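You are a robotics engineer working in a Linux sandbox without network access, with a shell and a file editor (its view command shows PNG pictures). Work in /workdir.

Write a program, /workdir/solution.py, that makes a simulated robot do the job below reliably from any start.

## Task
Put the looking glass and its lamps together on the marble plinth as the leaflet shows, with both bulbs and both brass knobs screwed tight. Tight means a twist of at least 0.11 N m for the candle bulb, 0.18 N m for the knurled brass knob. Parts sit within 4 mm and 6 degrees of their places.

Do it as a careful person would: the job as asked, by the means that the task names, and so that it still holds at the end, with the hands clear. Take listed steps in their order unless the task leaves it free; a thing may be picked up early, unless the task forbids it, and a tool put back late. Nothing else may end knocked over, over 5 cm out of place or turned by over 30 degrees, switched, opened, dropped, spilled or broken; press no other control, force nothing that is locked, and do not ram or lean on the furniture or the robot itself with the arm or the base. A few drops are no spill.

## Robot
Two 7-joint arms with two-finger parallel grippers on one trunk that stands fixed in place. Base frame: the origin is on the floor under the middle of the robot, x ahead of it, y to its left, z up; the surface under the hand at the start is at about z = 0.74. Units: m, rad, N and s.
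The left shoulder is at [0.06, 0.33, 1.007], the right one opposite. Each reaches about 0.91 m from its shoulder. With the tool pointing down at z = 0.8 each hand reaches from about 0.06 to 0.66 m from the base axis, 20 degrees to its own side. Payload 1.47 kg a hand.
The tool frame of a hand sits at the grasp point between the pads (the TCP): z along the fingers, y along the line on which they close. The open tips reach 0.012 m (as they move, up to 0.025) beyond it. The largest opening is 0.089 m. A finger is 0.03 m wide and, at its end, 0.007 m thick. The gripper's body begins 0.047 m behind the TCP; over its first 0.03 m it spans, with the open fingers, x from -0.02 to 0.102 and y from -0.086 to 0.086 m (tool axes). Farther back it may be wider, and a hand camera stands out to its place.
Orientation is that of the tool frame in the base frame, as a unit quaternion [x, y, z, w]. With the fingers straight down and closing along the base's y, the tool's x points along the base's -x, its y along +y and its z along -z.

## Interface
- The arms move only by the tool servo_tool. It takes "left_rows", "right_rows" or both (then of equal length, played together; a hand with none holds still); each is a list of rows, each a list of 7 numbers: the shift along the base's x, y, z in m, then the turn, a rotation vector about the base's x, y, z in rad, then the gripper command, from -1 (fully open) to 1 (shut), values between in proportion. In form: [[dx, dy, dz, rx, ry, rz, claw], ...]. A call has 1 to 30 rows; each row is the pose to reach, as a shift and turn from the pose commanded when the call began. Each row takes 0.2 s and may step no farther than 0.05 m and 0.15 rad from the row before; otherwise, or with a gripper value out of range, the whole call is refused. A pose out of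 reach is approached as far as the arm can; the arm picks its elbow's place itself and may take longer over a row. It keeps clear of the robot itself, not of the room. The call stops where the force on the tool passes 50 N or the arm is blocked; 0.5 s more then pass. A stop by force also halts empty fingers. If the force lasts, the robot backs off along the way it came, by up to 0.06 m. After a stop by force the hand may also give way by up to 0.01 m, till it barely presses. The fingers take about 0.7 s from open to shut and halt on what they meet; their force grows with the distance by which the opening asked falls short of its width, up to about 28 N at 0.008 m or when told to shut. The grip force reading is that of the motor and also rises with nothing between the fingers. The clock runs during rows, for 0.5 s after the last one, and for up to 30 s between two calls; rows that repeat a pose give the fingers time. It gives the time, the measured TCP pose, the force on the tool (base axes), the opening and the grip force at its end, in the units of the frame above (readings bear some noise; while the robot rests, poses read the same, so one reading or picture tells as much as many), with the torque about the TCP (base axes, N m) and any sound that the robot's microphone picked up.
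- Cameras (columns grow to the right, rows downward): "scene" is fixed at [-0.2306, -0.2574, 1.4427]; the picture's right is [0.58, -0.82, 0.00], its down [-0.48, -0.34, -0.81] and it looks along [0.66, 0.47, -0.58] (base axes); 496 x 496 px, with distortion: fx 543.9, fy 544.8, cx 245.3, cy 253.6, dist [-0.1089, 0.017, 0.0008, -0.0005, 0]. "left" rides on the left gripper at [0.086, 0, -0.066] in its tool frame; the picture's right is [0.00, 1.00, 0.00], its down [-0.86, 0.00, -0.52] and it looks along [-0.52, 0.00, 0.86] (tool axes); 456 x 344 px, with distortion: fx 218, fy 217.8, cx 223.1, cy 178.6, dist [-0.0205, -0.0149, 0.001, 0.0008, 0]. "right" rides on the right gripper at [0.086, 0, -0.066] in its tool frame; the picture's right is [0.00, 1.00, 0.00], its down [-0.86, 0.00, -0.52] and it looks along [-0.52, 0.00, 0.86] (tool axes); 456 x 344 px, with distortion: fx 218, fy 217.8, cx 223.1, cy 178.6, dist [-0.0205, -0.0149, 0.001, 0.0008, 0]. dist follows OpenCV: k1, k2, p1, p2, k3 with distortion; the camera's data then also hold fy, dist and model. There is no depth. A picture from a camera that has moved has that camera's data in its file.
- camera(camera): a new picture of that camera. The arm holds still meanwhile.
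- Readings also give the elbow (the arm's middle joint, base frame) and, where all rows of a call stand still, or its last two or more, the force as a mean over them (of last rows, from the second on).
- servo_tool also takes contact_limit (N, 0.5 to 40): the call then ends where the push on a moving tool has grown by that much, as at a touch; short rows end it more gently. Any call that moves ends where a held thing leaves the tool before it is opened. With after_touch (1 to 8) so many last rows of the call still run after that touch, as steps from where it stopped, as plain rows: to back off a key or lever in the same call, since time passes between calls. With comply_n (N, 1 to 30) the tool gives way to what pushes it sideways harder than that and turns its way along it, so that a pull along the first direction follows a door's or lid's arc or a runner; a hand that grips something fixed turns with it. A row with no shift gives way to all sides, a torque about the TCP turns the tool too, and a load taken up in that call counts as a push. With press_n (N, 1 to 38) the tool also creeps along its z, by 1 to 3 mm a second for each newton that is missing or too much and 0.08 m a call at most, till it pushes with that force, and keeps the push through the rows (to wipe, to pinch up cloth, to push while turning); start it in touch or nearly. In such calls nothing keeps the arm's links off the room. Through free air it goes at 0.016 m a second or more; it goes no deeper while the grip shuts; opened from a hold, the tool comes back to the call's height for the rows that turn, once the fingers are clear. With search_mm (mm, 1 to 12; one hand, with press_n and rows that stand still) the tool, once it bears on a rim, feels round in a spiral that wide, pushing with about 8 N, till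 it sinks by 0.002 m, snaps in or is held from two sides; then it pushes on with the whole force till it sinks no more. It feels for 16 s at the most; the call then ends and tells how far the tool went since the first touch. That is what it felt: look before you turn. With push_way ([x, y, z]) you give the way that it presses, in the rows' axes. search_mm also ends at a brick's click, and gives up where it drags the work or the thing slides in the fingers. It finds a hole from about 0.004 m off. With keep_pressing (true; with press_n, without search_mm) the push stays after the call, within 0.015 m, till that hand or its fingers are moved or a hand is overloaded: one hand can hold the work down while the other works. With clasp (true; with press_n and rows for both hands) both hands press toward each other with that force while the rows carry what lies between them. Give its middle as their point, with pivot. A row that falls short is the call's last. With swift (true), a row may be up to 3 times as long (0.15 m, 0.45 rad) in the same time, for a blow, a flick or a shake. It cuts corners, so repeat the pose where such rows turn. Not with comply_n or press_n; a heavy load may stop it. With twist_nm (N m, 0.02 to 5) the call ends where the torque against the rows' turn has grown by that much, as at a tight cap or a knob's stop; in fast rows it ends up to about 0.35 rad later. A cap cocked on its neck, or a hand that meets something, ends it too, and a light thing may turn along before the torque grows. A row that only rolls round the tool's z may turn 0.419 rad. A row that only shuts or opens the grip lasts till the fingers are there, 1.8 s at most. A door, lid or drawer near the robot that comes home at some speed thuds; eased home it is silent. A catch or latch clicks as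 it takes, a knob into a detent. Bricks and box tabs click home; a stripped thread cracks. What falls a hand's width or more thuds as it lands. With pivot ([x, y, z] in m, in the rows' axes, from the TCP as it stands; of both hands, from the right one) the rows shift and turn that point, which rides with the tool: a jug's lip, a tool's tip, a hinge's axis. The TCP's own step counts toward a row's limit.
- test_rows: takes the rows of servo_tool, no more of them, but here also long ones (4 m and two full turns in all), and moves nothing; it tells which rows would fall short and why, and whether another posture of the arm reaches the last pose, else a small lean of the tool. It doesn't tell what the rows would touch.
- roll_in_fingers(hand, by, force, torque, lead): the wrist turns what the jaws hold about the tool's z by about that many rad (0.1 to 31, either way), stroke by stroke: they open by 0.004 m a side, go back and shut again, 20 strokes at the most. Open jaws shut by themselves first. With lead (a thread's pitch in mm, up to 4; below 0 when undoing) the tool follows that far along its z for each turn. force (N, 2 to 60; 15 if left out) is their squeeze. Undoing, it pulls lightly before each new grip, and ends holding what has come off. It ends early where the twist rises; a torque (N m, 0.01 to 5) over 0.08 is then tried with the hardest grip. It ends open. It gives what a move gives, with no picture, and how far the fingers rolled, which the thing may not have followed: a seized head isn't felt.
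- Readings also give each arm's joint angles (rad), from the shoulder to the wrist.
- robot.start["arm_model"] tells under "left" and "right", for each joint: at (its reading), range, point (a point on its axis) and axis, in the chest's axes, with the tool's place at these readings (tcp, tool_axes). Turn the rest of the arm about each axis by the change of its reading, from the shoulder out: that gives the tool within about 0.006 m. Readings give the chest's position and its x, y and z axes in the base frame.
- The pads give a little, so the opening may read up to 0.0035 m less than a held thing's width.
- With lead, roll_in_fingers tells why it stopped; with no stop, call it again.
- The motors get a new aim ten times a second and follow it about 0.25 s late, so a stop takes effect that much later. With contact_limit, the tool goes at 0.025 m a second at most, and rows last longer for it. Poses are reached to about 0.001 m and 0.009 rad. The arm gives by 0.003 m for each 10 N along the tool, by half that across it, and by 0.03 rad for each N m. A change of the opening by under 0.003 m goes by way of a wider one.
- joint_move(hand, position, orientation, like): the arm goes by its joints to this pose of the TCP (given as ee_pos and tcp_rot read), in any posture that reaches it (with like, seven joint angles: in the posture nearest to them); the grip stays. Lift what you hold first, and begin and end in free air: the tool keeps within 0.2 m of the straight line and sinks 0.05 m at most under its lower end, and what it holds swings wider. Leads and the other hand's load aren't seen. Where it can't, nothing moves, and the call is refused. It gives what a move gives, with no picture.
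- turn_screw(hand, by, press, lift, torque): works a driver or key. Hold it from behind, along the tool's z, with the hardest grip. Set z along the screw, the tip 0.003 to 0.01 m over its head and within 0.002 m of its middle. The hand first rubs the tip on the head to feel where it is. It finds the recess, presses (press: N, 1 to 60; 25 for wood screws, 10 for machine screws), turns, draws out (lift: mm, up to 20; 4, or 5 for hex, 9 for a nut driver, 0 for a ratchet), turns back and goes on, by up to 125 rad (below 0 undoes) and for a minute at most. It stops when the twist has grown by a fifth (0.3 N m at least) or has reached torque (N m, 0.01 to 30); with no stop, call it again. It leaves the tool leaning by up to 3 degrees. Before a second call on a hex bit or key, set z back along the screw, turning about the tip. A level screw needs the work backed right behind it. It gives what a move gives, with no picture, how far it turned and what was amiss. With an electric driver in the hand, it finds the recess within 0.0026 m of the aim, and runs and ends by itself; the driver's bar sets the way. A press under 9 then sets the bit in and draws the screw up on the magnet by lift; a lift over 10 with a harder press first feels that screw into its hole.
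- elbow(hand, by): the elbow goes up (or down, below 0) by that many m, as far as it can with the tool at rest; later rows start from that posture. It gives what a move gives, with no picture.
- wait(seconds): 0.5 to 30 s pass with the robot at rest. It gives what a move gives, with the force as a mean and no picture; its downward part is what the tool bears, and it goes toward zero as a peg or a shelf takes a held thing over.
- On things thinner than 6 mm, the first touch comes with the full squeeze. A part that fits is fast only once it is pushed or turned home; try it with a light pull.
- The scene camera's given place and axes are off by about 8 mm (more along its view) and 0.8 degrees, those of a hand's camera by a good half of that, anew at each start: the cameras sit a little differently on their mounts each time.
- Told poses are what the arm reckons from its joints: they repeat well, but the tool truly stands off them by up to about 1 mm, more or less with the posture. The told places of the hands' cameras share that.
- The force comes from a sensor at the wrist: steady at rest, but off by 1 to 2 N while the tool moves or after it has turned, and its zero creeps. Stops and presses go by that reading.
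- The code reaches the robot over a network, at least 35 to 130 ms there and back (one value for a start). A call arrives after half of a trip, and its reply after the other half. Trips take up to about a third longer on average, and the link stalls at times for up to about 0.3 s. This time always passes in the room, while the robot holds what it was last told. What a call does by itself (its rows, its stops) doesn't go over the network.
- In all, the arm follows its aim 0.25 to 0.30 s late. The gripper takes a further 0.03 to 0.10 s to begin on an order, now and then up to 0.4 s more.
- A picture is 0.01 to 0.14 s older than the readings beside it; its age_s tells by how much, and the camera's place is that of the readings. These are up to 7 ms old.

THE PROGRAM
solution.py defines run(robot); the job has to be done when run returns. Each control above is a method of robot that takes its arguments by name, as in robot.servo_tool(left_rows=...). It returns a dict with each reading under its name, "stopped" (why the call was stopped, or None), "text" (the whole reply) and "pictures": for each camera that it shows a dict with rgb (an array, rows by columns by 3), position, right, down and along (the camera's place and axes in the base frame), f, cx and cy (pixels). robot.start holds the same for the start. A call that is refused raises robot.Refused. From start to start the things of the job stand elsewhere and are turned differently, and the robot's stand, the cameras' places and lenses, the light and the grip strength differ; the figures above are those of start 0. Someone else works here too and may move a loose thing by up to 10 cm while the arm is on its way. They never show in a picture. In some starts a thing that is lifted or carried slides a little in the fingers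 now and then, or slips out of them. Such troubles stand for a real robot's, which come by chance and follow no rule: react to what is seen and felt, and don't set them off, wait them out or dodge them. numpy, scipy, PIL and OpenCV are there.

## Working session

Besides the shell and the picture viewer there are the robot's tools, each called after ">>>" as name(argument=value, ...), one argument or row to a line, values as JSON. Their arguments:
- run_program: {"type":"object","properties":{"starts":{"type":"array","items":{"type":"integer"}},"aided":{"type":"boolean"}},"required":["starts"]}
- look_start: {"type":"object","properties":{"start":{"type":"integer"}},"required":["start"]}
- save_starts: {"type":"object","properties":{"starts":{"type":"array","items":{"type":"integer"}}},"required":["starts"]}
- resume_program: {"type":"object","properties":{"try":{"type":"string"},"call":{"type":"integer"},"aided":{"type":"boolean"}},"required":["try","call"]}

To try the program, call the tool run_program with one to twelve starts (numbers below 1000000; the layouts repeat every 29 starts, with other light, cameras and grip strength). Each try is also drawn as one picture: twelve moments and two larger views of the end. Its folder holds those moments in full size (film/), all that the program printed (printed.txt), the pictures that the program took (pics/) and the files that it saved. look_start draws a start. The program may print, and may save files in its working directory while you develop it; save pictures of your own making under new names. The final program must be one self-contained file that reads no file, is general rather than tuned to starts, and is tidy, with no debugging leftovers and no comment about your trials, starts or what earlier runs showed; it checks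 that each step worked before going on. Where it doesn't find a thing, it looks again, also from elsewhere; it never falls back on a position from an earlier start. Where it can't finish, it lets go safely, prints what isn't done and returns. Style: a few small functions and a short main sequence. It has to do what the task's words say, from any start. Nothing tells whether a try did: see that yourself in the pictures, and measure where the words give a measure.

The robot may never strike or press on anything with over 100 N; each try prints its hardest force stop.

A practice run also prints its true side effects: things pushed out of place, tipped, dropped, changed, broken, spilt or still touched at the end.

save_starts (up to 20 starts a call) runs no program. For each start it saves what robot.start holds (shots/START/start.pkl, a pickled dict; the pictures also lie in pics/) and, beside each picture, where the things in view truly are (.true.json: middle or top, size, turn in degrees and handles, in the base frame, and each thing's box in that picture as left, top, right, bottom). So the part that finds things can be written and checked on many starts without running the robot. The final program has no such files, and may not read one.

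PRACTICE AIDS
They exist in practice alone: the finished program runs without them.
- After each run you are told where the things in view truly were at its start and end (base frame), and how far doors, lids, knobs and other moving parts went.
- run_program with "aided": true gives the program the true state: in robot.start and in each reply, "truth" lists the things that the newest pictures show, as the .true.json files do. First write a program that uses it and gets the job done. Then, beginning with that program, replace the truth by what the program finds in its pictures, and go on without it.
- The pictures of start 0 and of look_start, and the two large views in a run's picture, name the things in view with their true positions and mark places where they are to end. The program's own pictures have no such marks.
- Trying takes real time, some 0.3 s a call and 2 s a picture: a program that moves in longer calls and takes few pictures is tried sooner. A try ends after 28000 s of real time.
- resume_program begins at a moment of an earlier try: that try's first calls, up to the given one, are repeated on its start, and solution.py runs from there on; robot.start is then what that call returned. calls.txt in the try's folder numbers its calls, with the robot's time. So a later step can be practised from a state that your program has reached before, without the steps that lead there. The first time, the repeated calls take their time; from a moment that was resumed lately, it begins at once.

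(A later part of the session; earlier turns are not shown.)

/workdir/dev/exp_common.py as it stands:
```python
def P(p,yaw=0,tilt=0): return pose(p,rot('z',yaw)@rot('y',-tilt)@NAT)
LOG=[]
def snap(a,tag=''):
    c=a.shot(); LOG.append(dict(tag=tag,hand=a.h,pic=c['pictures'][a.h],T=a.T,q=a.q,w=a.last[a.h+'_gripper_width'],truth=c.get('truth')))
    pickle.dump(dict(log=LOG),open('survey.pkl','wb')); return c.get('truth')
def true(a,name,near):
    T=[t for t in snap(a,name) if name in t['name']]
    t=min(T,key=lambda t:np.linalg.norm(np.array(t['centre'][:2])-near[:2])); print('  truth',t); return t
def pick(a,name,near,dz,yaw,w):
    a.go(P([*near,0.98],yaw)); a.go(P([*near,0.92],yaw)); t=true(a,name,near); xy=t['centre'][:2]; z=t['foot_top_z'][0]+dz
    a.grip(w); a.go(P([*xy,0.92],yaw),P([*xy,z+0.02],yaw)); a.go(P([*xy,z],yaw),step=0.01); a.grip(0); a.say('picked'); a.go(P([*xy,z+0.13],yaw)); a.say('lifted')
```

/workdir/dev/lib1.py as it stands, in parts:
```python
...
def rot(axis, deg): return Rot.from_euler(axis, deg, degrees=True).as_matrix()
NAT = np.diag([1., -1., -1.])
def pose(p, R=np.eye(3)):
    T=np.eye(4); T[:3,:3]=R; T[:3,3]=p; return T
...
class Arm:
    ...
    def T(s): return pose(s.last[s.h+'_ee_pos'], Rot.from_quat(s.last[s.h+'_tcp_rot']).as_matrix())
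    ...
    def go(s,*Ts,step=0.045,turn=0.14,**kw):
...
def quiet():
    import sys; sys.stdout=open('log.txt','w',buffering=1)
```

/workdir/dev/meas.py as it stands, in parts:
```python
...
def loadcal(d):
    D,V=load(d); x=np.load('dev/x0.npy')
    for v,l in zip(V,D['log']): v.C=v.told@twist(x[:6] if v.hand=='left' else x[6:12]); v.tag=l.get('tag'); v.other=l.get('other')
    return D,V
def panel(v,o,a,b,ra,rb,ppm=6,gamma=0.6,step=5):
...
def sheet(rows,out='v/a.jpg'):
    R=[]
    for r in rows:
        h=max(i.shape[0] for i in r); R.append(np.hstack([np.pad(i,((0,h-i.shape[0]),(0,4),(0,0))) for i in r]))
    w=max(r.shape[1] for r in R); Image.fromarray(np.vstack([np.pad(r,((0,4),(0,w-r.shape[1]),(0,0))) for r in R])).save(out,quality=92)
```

```bash
cd /workdir; tail -1 runs/009_start0/calls.txt; sed "s/'size': \[[^]]*\], //; s/'name': //" runs/010*/log.txt; tail -1 runs/010*/calls.txt
```

```text
107 162.4 s camera
jump [-0.3  0.8 84.2] [ 1. -1.] [0.2, 0.2, -0.2] [-0.03, 0.03, 0.0] err [-0.1  0.6  0.2  1.4  1.4  2.8] 164.2 481 False
wait [-0.2  0.4 84.4] [0. 0.] [0.2, 0.0, -0.1] [-0.01, 0.02, 0.0] err [-0.2  0.4  0.4  0.   0.   2.8] 165.3 482 False
still [-0.2  0.4 84.3] [0. 0.] [0.2, 0.2, 0.2] [-0.02, 0.03, 0.0] err [-0.2  0.4  0.3  0.   0.   2.8] 167.0 484 False
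look [  0.2 -54.8  39.3] [ 1. -1.] [0.1, -0.1, 0.1] [0.0, 0.02, -0.01] err [0.4 0.  0.3 1.4 1.4 2.8] 168.0 484 False
wait [  0.5 -55.   39.2] [0. 0.] [-0.2, 0.5, -0.2] [-0.08, -0.04, -0.01] err [0.5 0.  0.2 0.  0.  2.8] 169.1 485 False
still [  0.5 -55.   39.2] [0. 0.] [-0.1, 0.4, -0.3] [-0.07, -0.02, -0.01] err [0.5 0.  0.2 0.  0.  2.8] 170.4 486 False
at [ -0.2   0.5 -21.9] [ 1. -1.] [-0.1, 0.5, -0.3] [-0.08, 0.0, -0.01] err [0.  0.3 0.1 1.4 1.4 2.8] 172.5 488 False
grip [ -0.5   0.1 -22.2] [3. 0.] [0.4, 1.0, -0.1] [-0.16, 0.05, -0.01] err [ 0.   0.1 -0.2  0.   2.8  2.8] 174.0 490 False
pull [ -0.6  -0.  -13.9] [3. 0.] [-0.4, -0.5, -0.7] [0.06, -0.07, -0.01] err [-0.1  0.   0.1  0.   2.8  2.8] 176.4 494 False
  truth {'grooved post', 'centre': [0.465, 0.292, 0.864], 'yaw': -90.0, 'tilt': 0, 'foot_top_z': [0.764, 0.964]}
down [  0.2   0.3 -22.1] [ 1. -1.] [0.5, -0.2, 0.9] [0.03, 0.1, 0.0] err [0.4 0.1 0.  1.4 1.4 2.8] 179.6 500 True
up [ 0.1  0.1 78.5] [0. 0.] [0.5, 0.1, 0.1] [-0.01, 0.08, 0.0] err [0.1 0.1 0.6 0.  0.  2.8] 181.9 503 False
post left t 190.5 p [0.4004, 0.5675, 0.775] F [0.3, -0.2, 0.0] M [0.05, 0.09, -0.01] w 0.0202 ff 28.0 q [-0.57  0.19 -0.04  2.45  0.01  0.51 -0.61] err [0.4 0.  0.  0.  4.  4. ] None []
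turned left t 195.4 p [0.3546, 0.4363, 0.8813] F [-0.2, 0.5, -0.4] M [0.01, 0.0, 0.01] w 0.0202 ff 28.3 q [-0.56  0.55 -0.51  2.26  1.01  2.   -2.96] err [ 0.4  0.3  0.3 -0.  -0.   2.6] None []
stood left t 197.2 p [0.3541, 0.4359, 0.8734] F [-0.2, 0.0, 1.0] M [0.06, 0.04, 0.0] w 0.0202 ff 27.5 q [-0.56  0.57 -0.5   2.26  1.01  2.   -2.98] err [-0.1 -0.1  0.  -0.  -0.   4.9] stopped in row 6 (left hand): the force on the tool changed by as much as w []
  truth {'grooved post', 'centre': [0.36, 0.419, 0.848], 'yaw': -160.0, 'tilt': 0, 'foot_top_z': [0.748, 0.948]}
  truth {'grooved post', 'centre': [0.36, 0.419, 0.848], 'yaw': -160.0, 'tilt': 0, 'foot_top_z': [0.748, 0.948]}
top grasp left t 209.7 p [0.3604, 0.4189, 0.9159] F [0.4, 0.0, 0.5] M [0.01, 0.08, 0.01] w 0.0202 ff 27.4 q [-0.28 -0.48 -0.01  2.65 -0.    0.98  0.06] err [ 0.4 -0.1 -0.1 -2.  -0.3  2.6] None []
over [ 2.4 -1.6  4.5] [-103.   97.] [-0.3, 0.3, 0.0] [-0.03, -0.02, 0.01] err [-0.5  0.3  0.4  1.  -4.5  1.7] 216.6 552 False
touch [ 3.2 -2.  -0.1] [-103.   97.] [0.0, -0.2, 0.1] [0.02, 0.02, 0.0] err [ 0.3 -0.   0.   1.  -4.6  0.3] 218.9 555 True
straight [-1.5  2.6 -3.5] [-3. -0.] [2.0, 0.0, -0.6] [0.03, -0.24, 0.0] err [ 0.1  0.5 -0.4  0.  -2.8  1.4] 222.0 562 False
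down [  0.3   0.2 -22.3] [1. 1.] [-0.3, 0.8, 0.8] [0.03, 0.0, 0.0] err [ 0.5  0.4  0.  -1.4  1.4  2.8] 225.6 569 True
  truth {'grooved post', 'centre': [0.466, 0.143, 0.856], 'yaw': 90.0, 'tilt': 0, 'foot_top_z': [0.756, 0.956]}
up [-0.2 -0.9 78.1] [-0.  3.] [0.5, 0.0, 0.1] [0.0, 0.07, 0.0] err [-0.2 -0.4  0.4 -2.8 -0.   2.8] 228.2 573 False
  truth {'two-sided mirror pane', 'centre': [0.535, 0.503, 0.823], 'yaw': -90.0, 'tilt': 0, 'foot_top_z': [0.748, 0.898]}
pane left t 235.9 p [0.5346, 0.5024, 0.888] F [-0.5, 0.6, 0.1] M [-0.09, -0.04, 0.0] w 0.0061 ff 27.6 q [-0.03  0.22 -0.34  2.02  0.09  0.92 -1.98] err [-0.4 -0.1  0.  -0.   2.8 -0. ] None []
lifted left t 239.1 p [0.535, 0.5029, 1.0974] F [-0.3, 0.5, -2.7] M [-0.09, -0.05, 0.0] w 0.0061 ff 27.0 q [-0.04  0.11 -0.33  1.54  0.04  1.5  -1.94] err [ 0.   0.4 -0.6 -0.   2.8 -0. ] None []
over [-0.6 -0.9  8.2] [3. 0.] [-0.2, 0.4, -2.3] [-0.06, -0.04, 0.0] err [-0.2 -0.9  0.2 -0.   2.8 -0. ] 241.7 586 False
  truth {'two-sided mirror pane', 'centre': [0.465, 0.217, 1.017], 'yaw': -90.0, 'tilt': 0, 'foot_top_z': [0.942, 1.092]}
157 241.8 s camera
```

```bash
cd /workdir
cat > dev/t8.py <<'E'
from meas import *
D,V=loadcal('runs/010_start0')
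X,Y,Z=np.eye(3)
big=lambda v: cv2.resize(v.rgb,None,fx=1.4,fy=1.4,interpolation=cv2.INTER_CUBIC)
sheet([[panel(V[0],[.465,.2925,.934],Y,X,(-20,20),(-20,20),12),big(V[-2]),big(V[-1])]])
E
python dev/t8.py
cat dev/lib1.py dev/exp_common.py > solution.py; cat >> solution.py <<'E'
def run(robot):
    quiet()
    a=Arm(robot,'left'); Y=0.2175
    G=pose([0,0,.14],rot('z',-90)@NAT); O=np.array([.465,Y,.934]); a.aim=pose(O+[0,0,.008])@G
    def foot(tag):
        F=a.T@np.linalg.inv(G); print(tag,((F[:3,3]-O)*1000).round(1),(F[:2,2]*1000).round(0),a.last['left_force'],a.last['left_moment'],a.last['t'],round(time.time()%1000),bool(a.last['stopped'])); return (F[2,3]-O[2])*1000
    def at(x,y,z,th=0,ph=0): return pose(O+np.array([x,y,z])/1000,rot('y',th)@rot('x',ph))@G
    for x,y in ((0,0),(0.8,0),(-0.8,0),(0,1.2),(0,-1.2)):
        a.go(at(x,y,3)); a.go(at(x,y,-4),step=0.001,contact_limit=2); foot(f'peck {x} {y}'); a.go(at(x,y,3))
    for x,y in ((1.5,0),(-1.5,0),(0,1.5)):
        print('--',x,y)
        a.go(at(x+3,y,3,-8)); a.go(at(x+3,y,-3,-8),step=0.001,contact_limit=2); z=foot('touch')
        a.go(at(x+3,y+2.5,z-.5,-8),at(x+3,y-2.5,z-.5,-8),at(x+3,y,z-.5,-8),step=0.002); foot('rub')
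        a.go(at(x-3,y,z-.7,-8),at(x-3,y,z-1.5,-4),at(x-2,y,z-4,0),step=0.003,contact_limit=8); foot('straight')
        a.go(at(x,y,-10),step=0.002,contact_limit=5); foot('down')
        if y==0: a.go(at(0,0,3),step=0.004)
E
```

```text
(no output)
```

>>> resume_program(
  try="010_start0",
  call=157,
  aided=true,
)

```text
start 0: the program ran to its end; ended at 291 s after 32 calls; force stops 0; side effects: vm glass is still touched; picture: runs/011_start0/film.png
truly, at the start (base frame, m): frosted lamp shade middle [0.326, 0.123, 0.805], turned -113.0 degrees; grooved post middle [0.375, 0.568, 0.758], turned -90.0 degrees; frosted lamp shade middle [0.413, 0.0, 0.805], turned 95.0 degrees; grooved post middle [0.375, 0.498, 0.758], turned -90.0 degrees; two-sided mirror pane middle [0.535, 0.503, 0.823], turned -90.0 degrees; top rail middle [0.36, 0.276, 0.756], turned 102.0 degrees; candle bulb middle [0.546, 0.178, 0.794], turned 65.0 degrees; knurled brass knob middle [0.391, -0.141, 0.762], turned -78.0 degrees; candle bulb middle [0.269, -0.183, 0.786], turned -145.0 degrees; knurled brass knob middle [0.46, -0.083, 0.762], turned -58.0 degrees; marble plinth middle [0.465, 0.218, 0.778], turned -90.0 degrees; green felt board middle [0.405, 0.218, 0.756], turned -90.0 degrees; looking glass leaflet middle [0.719, 0.194, 0.873], turned -96.0 degrees
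truly, at the end (base frame, m): frosted lamp shade middle [0.465, 0.352, 0.838], turned -113.0 degrees; grooved post middle [0.466, 0.143, 0.856], turned 90.0 degrees; frosted lamp shade middle [0.466, 0.083, 0.838], turned 97.0 degrees; grooved post middle [0.465, 0.292, 0.856], turned -90.0 degrees; two-sided mirror pane middle [0.467, 0.219, 1.005], turned -90.0 degrees; top rail middle [0.36, 0.276, 0.756], turned 102.0 degrees; candle bulb middle [0.546, 0.178, 0.794], turned 65.0 degrees; knurled brass knob middle [0.391, -0.141, 0.762], turned -78.0 degrees; candle bulb middle [0.269, -0.183, 0.786], turned -145.0 degrees; knurled brass knob middle [0.46, -0.083, 0.762], turned -58.0 degrees; marble plinth middle [0.465, 0.218, 0.778], turned -90.0 degrees; green felt board middle [0.405, 0.218, 0.756], turned -90.0 degrees; looking glass leaflet middle [0.719, 0.194, 0.873], turned -96.0 degrees; pink t-shirt middle [0.684, -0.306, 0.781], its own corners (two of the hem, then the upper outer ends) [[0.765, -0.31, 0.745], [0.679, -0.329, 0.746], [0.663, -0.224, 0.755], [0.742, -0.365, 0.75]], the middle of its top edge [0.589, -0.253, 0.745], 16% lying open; small washing tub middle [0.69, -0.302, 0.785], turned 90.0 degrees
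truly, parts that move: pedal bin lid turns from 0 (shut) to 94 (open) degrees: -0 at the start, -0 to -0 on the way, -0 at the end
```

```bash
cd /workdir; cat runs/011*/log.txt; tail -1 runs/011*/calls.txt
```

```text
peck 0 0 [-0.4 -0.3 -3.8] [3. 0.] [0.1, 0.2, -2.6] [-0.04, 0.02, 0.01] 244.7 758 False
peck 0.8 0 [ 0.8  0.6 -3.8] [3. 0.] [-0.5, 0.1, -2.4] [0.0, -0.07, 0.0] 248.4 763 False
peck -0.8 0 [-1.   0.2 -3.8] [3. 0.] [0.0, 0.0, -2.1] [0.0, 0.0, 0.01] 252.1 768 False
peck 0 1.2 [ 0.4  1.  -4. ] [3. 0.] [0.0, 0.7, -1.9] [-0.11, 0.01, 0.0] 255.9 773 False
peck 0 -1.2 [ 0.1 -1.4 -3.6] [3. 0.] [0.0, -0.3, -1.8] [0.05, 0.0, 0.0] 259.6 779 False
-- 1.5 0
touch [ 4.2  0.4 -2.9] [-135.   -3.] [0.2, 0.0, -2.3] [0.0, 0.06, 0.0] 263.5 785 False
rub [ 4.5 -0.3 -3.8] [-135.   -0.] [-0.2, 0.0, -1.7] [-0.04, 0.0, 0.0] 265.5 789 False
straight [-0.3 -0.3 -7.1] [0. 3.] [0.2, 0.2, -2.8] [-0.03, 0.03, 0.0] 268.4 796 False
down [  1.8  -0.6 -10. ] [0. 3.] [0.6, 0.1, -2.5] [-0.02, 0.11, 0.0] 269.4 798 False
-- -1.5 0
touch [ 2.3  0.2 -2.7] [-141.   -0.] [0.1, 0.4, -2.5] [-0.06, 0.02, -0.01] 273.9 807 False
rub [ 1.7 -0.1 -3.6] [-141.   -0.] [0.0, 0.0, -2.1] [0.0, 0.02, 0.0] 275.9 810 False
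straight [-3.   0.  -3.7] [-3. -0.] [-1.3, 0.0, 3.8] [0.13, 0.05, 0.02] 278.8 816 False
down [-0.1 -0.3 -3.7] [-4.  1.] [-0.5, 0.1, -2.1] [0.02, -0.06, 0.01] 280.1 820 True
-- 0 1.5
touch [ 6.8  1.4 -1.3] [-143.   -2.] [0.1, -0.6, -2.5] [0.08, 0.03, 0.02] 284.4 828 False
rub [6.9 1.6 0. ] [-143.   -2.] [0.2, -0.8, -2.5] [0.12, 0.05, 0.01] 286.4 832 False
straight [ 2.4  1.6 -3.1] [-4. -1.] [-0.2, 0.4, -2.2] [-0.07, -0.04, 0.0] 289.3 837 False
down [ 3.1  1.7 -4.1] [-8. -0.] [-0.3, -0.2, 0.0] [0.01, -0.02, 0.0] 290.9 839 True
189 290.9 s servo_tool
```

View /workdir/v/a.jpg

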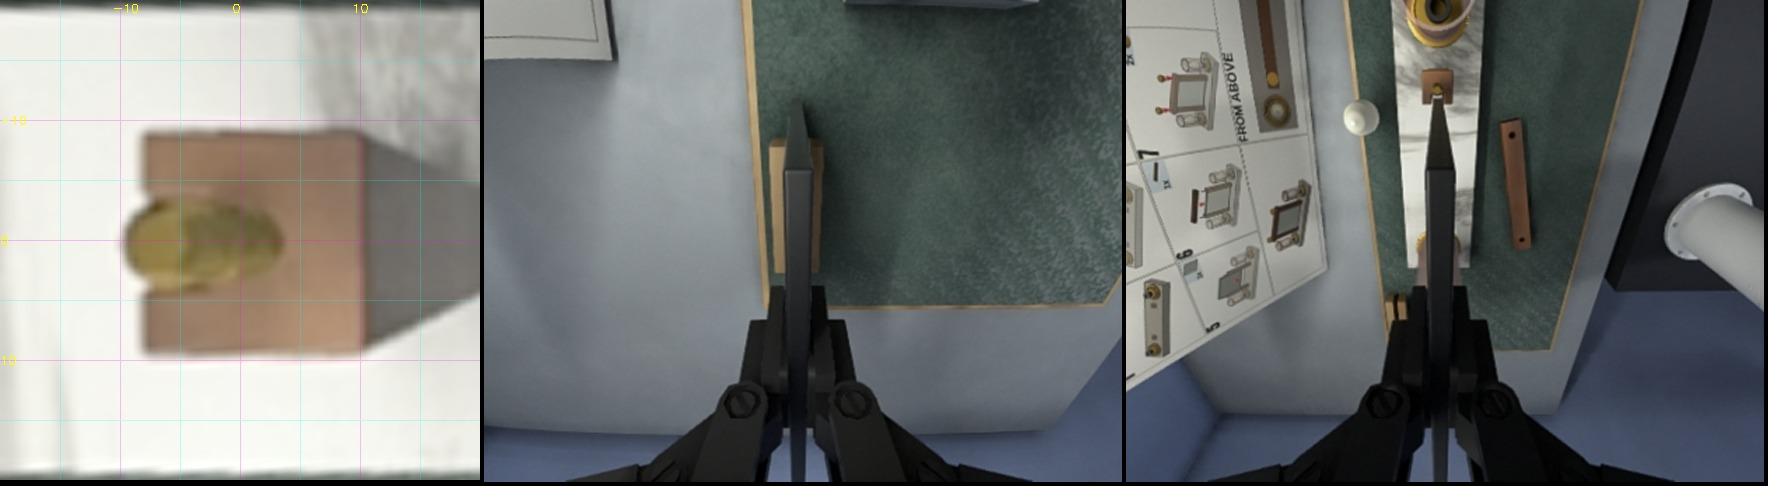

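```bash
cd /workdir && ls . dev runs && cat dev/lib1.py dev/exp_common.py
```

```text
.:
dev
pics
runs
shots
solution.py
start0
v

dev:
exp_common.py
lay.py
lib0.py
lib1.py
meas.py
mont.py
survey_main.py
t1.py
t2.py
t3.py
t4.py
t5.py
t6.py
t7.py
t8.py
vis0.py
x0.npy

runs:
003_start0
004_start0
004_start3
005_start0
005_start3
006_start0
007_start0
008_start0
009_start0
010_start0
011_start0
import numpy as np, cv2, pickle, time
from scipy.spatial.transform import Rotation as Rot
np.set_printoptions(precision=4,suppress=True,linewidth=200)
def rot(axis, deg): return Rot.from_euler(axis, deg, degrees=True).as_matrix()
NAT = np.diag([1., -1., -1.])
def pose(p, R=np.eye(3)):
    T=np.eye(4); T[:3,:3]=R; T[:3,3]=p; return T
def rv(R): return Rot.from_matrix(R).as_rotvec()
def Rv(w): return cv2.Rodrigues(np.asarray(w,float))[0]
class Kin:
    def __init__(s, start, h):
        m=start['arm_model'][h]; c=np.array(start['chest position'])
        s.q0=np.array(m['at']); s.lim=np.array(m['range']); s.pt=np.array(m['point'])+c
        s.ax=np.array(m['axis']); s.ax/=np.linalg.norm(s.ax,axis=1)[:,None]
        s.T0=pose(np.array(m['tcp'])+c, Rot.from_matrix(np.array(m['tool_axes']).T).as_matrix())
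    def fk(s,q):
        R=np.eye(3); t=np.zeros(3); A=[];P=[]
        for a,p,d in zip(s.ax,s.pt,q-s.q0):
            A.append(R@a); P.append(R@p+t)
            Q=Rv(a*d); t=t+R@(p-Q@p); R=R@Q
        T=pose(t,R)@s.T0; A=np.array(A)
        return T, np.vstack([np.cross(A,T[:3,3]-P).T,A.T]), np.array(P)
    def ik(s,T,q=None):
        d=T[:3,3]-0.24*T[:3,2]-s.pt[0]
        if q is None: q=np.array([np.arctan2(d[1],d[0])*s.ax[0,2],0,0,1.9,0,1.2,0])
        q=q.copy()
        F=s.fk(q); q[6]+=rv(T[:3,:3]@F[0][:3,:3].T)@F[1][3:,6]
        for i in range(60):
            F,J,_=s.fk(q); e=np.r_[T[:3,3]-F[:3,3],0.3*rv(T[:3,:3]@F[:3,:3].T)]
            if np.linalg.norm(e)<2e-4: break
            J[3:]*=0.3; J[:,2]=0
            dq=J.T@np.linalg.solve(J@J.T+1e-4*np.eye(6),e); q+=dq/max(1,abs(dq).max()/0.4)
            q[6]=(q[6]+np.pi)%(2*np.pi)-np.pi; q[:6]=np.clip(q[:6],*s.lim[:6].T)
        return q, np.linalg.norm(e)
class Arm:
    def __init__(s, robot, h):
        s.r=robot; s.h=h; s.last=robot.start; s.claw=-1.
        st=robot.start if 'arm_model' in robot.start else pickle.load(open('/workdir/shots/0/start.pkl','rb'))
        s.k=Kin(st,h)
        if s.last[h+'_finger_force']>2: s.claw=1.
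        s.aim=s.T
    @property
    def T(s): return pose(s.last[s.h+'_ee_pos'], Rot.from_quat(s.last[s.h+'_tcp_rot']).as_matrix())
    @property
    def q(s): return np.array(s.last[s.h+'_joint angles'])
    def call(s,name,**kw):
        s.last=getattr(s.r,name)(**kw); return s.last
    def say(s,tag=''):
        l=s.last;h=s.h
        extra=[x for x in l['text'].split('\n') if not x.startswith(('t:','left_','right_','chest','stopped')) and 'joints allow' not in x]
        print(tag,h,'t',l['t'],'p',l[h+'_ee_pos'],'F',l[h+'_force'],'M',l[h+'_moment'],'w',l[h+'_gripper_width'],'ff',l[h+'_finger_force'],'q',np.round(s.q,2),'err',s.err(),str(l['stopped'])[:75],extra)
    def jump(s,T,q=None):
        if q is None: q,e=s.k.ik(T)
        s.call('joint_move',hand=s.h,position=T[:3,3].tolist(),orientation=Rot.from_matrix(T[:3,:3]).as_quat().tolist(),like=list(map(float,q))); s.aim=T
    def rows(s,Ts,step=0.045,turn=0.14):
        A=s.aim; out=[]
        for B in Ts:
            d=B[:3,3]-A[:3,3]; w=rv(B[:3,:3]@A[:3,:3].T)
            n=int(max(np.linalg.norm(d)/step,np.linalg.norm(w)/turn))+1
            out+=[pose(A[:3,3]+d*f,Rv(w*f)@A[:3,:3]) for f in np.arange(1,n+1)/n]; A=B
        return out
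    def go(s,*Ts,step=0.045,turn=0.14,**kw):
        P=s.rows(Ts,step,turn)
        for i in range(0,len(P),30):
            T0=s.aim; Q=P[i:i+30]
            s.call('servo_tool',**{s.h+'_rows':[[*map(float,np.r_[B[:3,3]-T0[:3,3],rv(B[:3,:3]@T0[:3,:3].T)]),s.claw] for B in Q]},**kw)
            s.aim=Q[-1]
            if s.last['stopped']:
                import re
                m=re.search(r'row (\d+)',s.last['stopped'])
                if m and "row's line" in s.last['stopped']:
                    k=int(m[1]); B=Q[k-1]; A=([T0]+Q)[k-1]; d=B[:3,3]-A[:3,3]; f=(s.T[:3,3]-A[:3,3])@d/(d@d+1e-12)
                    s.aim=pose(A[:3,3]+f*d,Rv(rv(B[:3,:3]@A[:3,:3].T)*np.clip(f,0,1))@A[:3,:3])
                else: s.aim=s.T
                break
    def err(s): return (np.r_[s.T[:3,3]-s.aim[:3,3],rv(s.T[:3,:3]@s.aim[:3,:3].T)]*1000).round(1)
    def still(s,n=1,**kw):
        s.call('servo_tool',**{s.h+'_rows':[[0.]*6+[s.claw]]*n},**kw)
    def grip(s,w):
        s.claw=float(np.clip(1-2*w/0.0889,-1,1)); s.still()
    def shot(s): return s.r.camera(camera=s.h)
def up(T,d): return pose([0,0,d])@T
def quiet():
    import sys; sys.stdout=open('log.txt','w',buffering=1)
def P(p,yaw=0,tilt=0): return pose(p,rot('z',yaw)@rot('y',-tilt)@NAT)
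LOG=[]
def snap(a,tag=''):
    c=a.shot(); LOG.append(dict(tag=tag,hand=a.h,pic=c['pictures'][a.h],T=a.T,q=a.q,w=a.last[a.h+'_gripper_width'],truth=c.get('truth')))
    pickle.dump(dict(log=LOG),open('survey.pkl','wb')); return c.get('truth')
def true(a,name,near):
    T=[t for t in snap(a,name) if name in t['name']]
    t=min(T,key=lambda t:np.linalg.norm(np.array(t['centre'][:2])-near[:2])); print('  truth',t); return t
def pick(a,name,near,dz,yaw,w):
    a.go(P([*near,0.98],yaw)); a.go(P([*near,0.92],yaw)); t=true(a,name,near); xy=t['centre'][:2]; z=t['foot_top_z'][0]+dz
    a.grip(w); a.go(P([*xy,0.92],yaw),P([*xy,z+0.02],yaw)); a.go(P([*xy,z],yaw),step=0.01); a.grip(0); a.say('picked'); a.go(P([*xy,z+0.13],yaw)); a.say('lifted')
```

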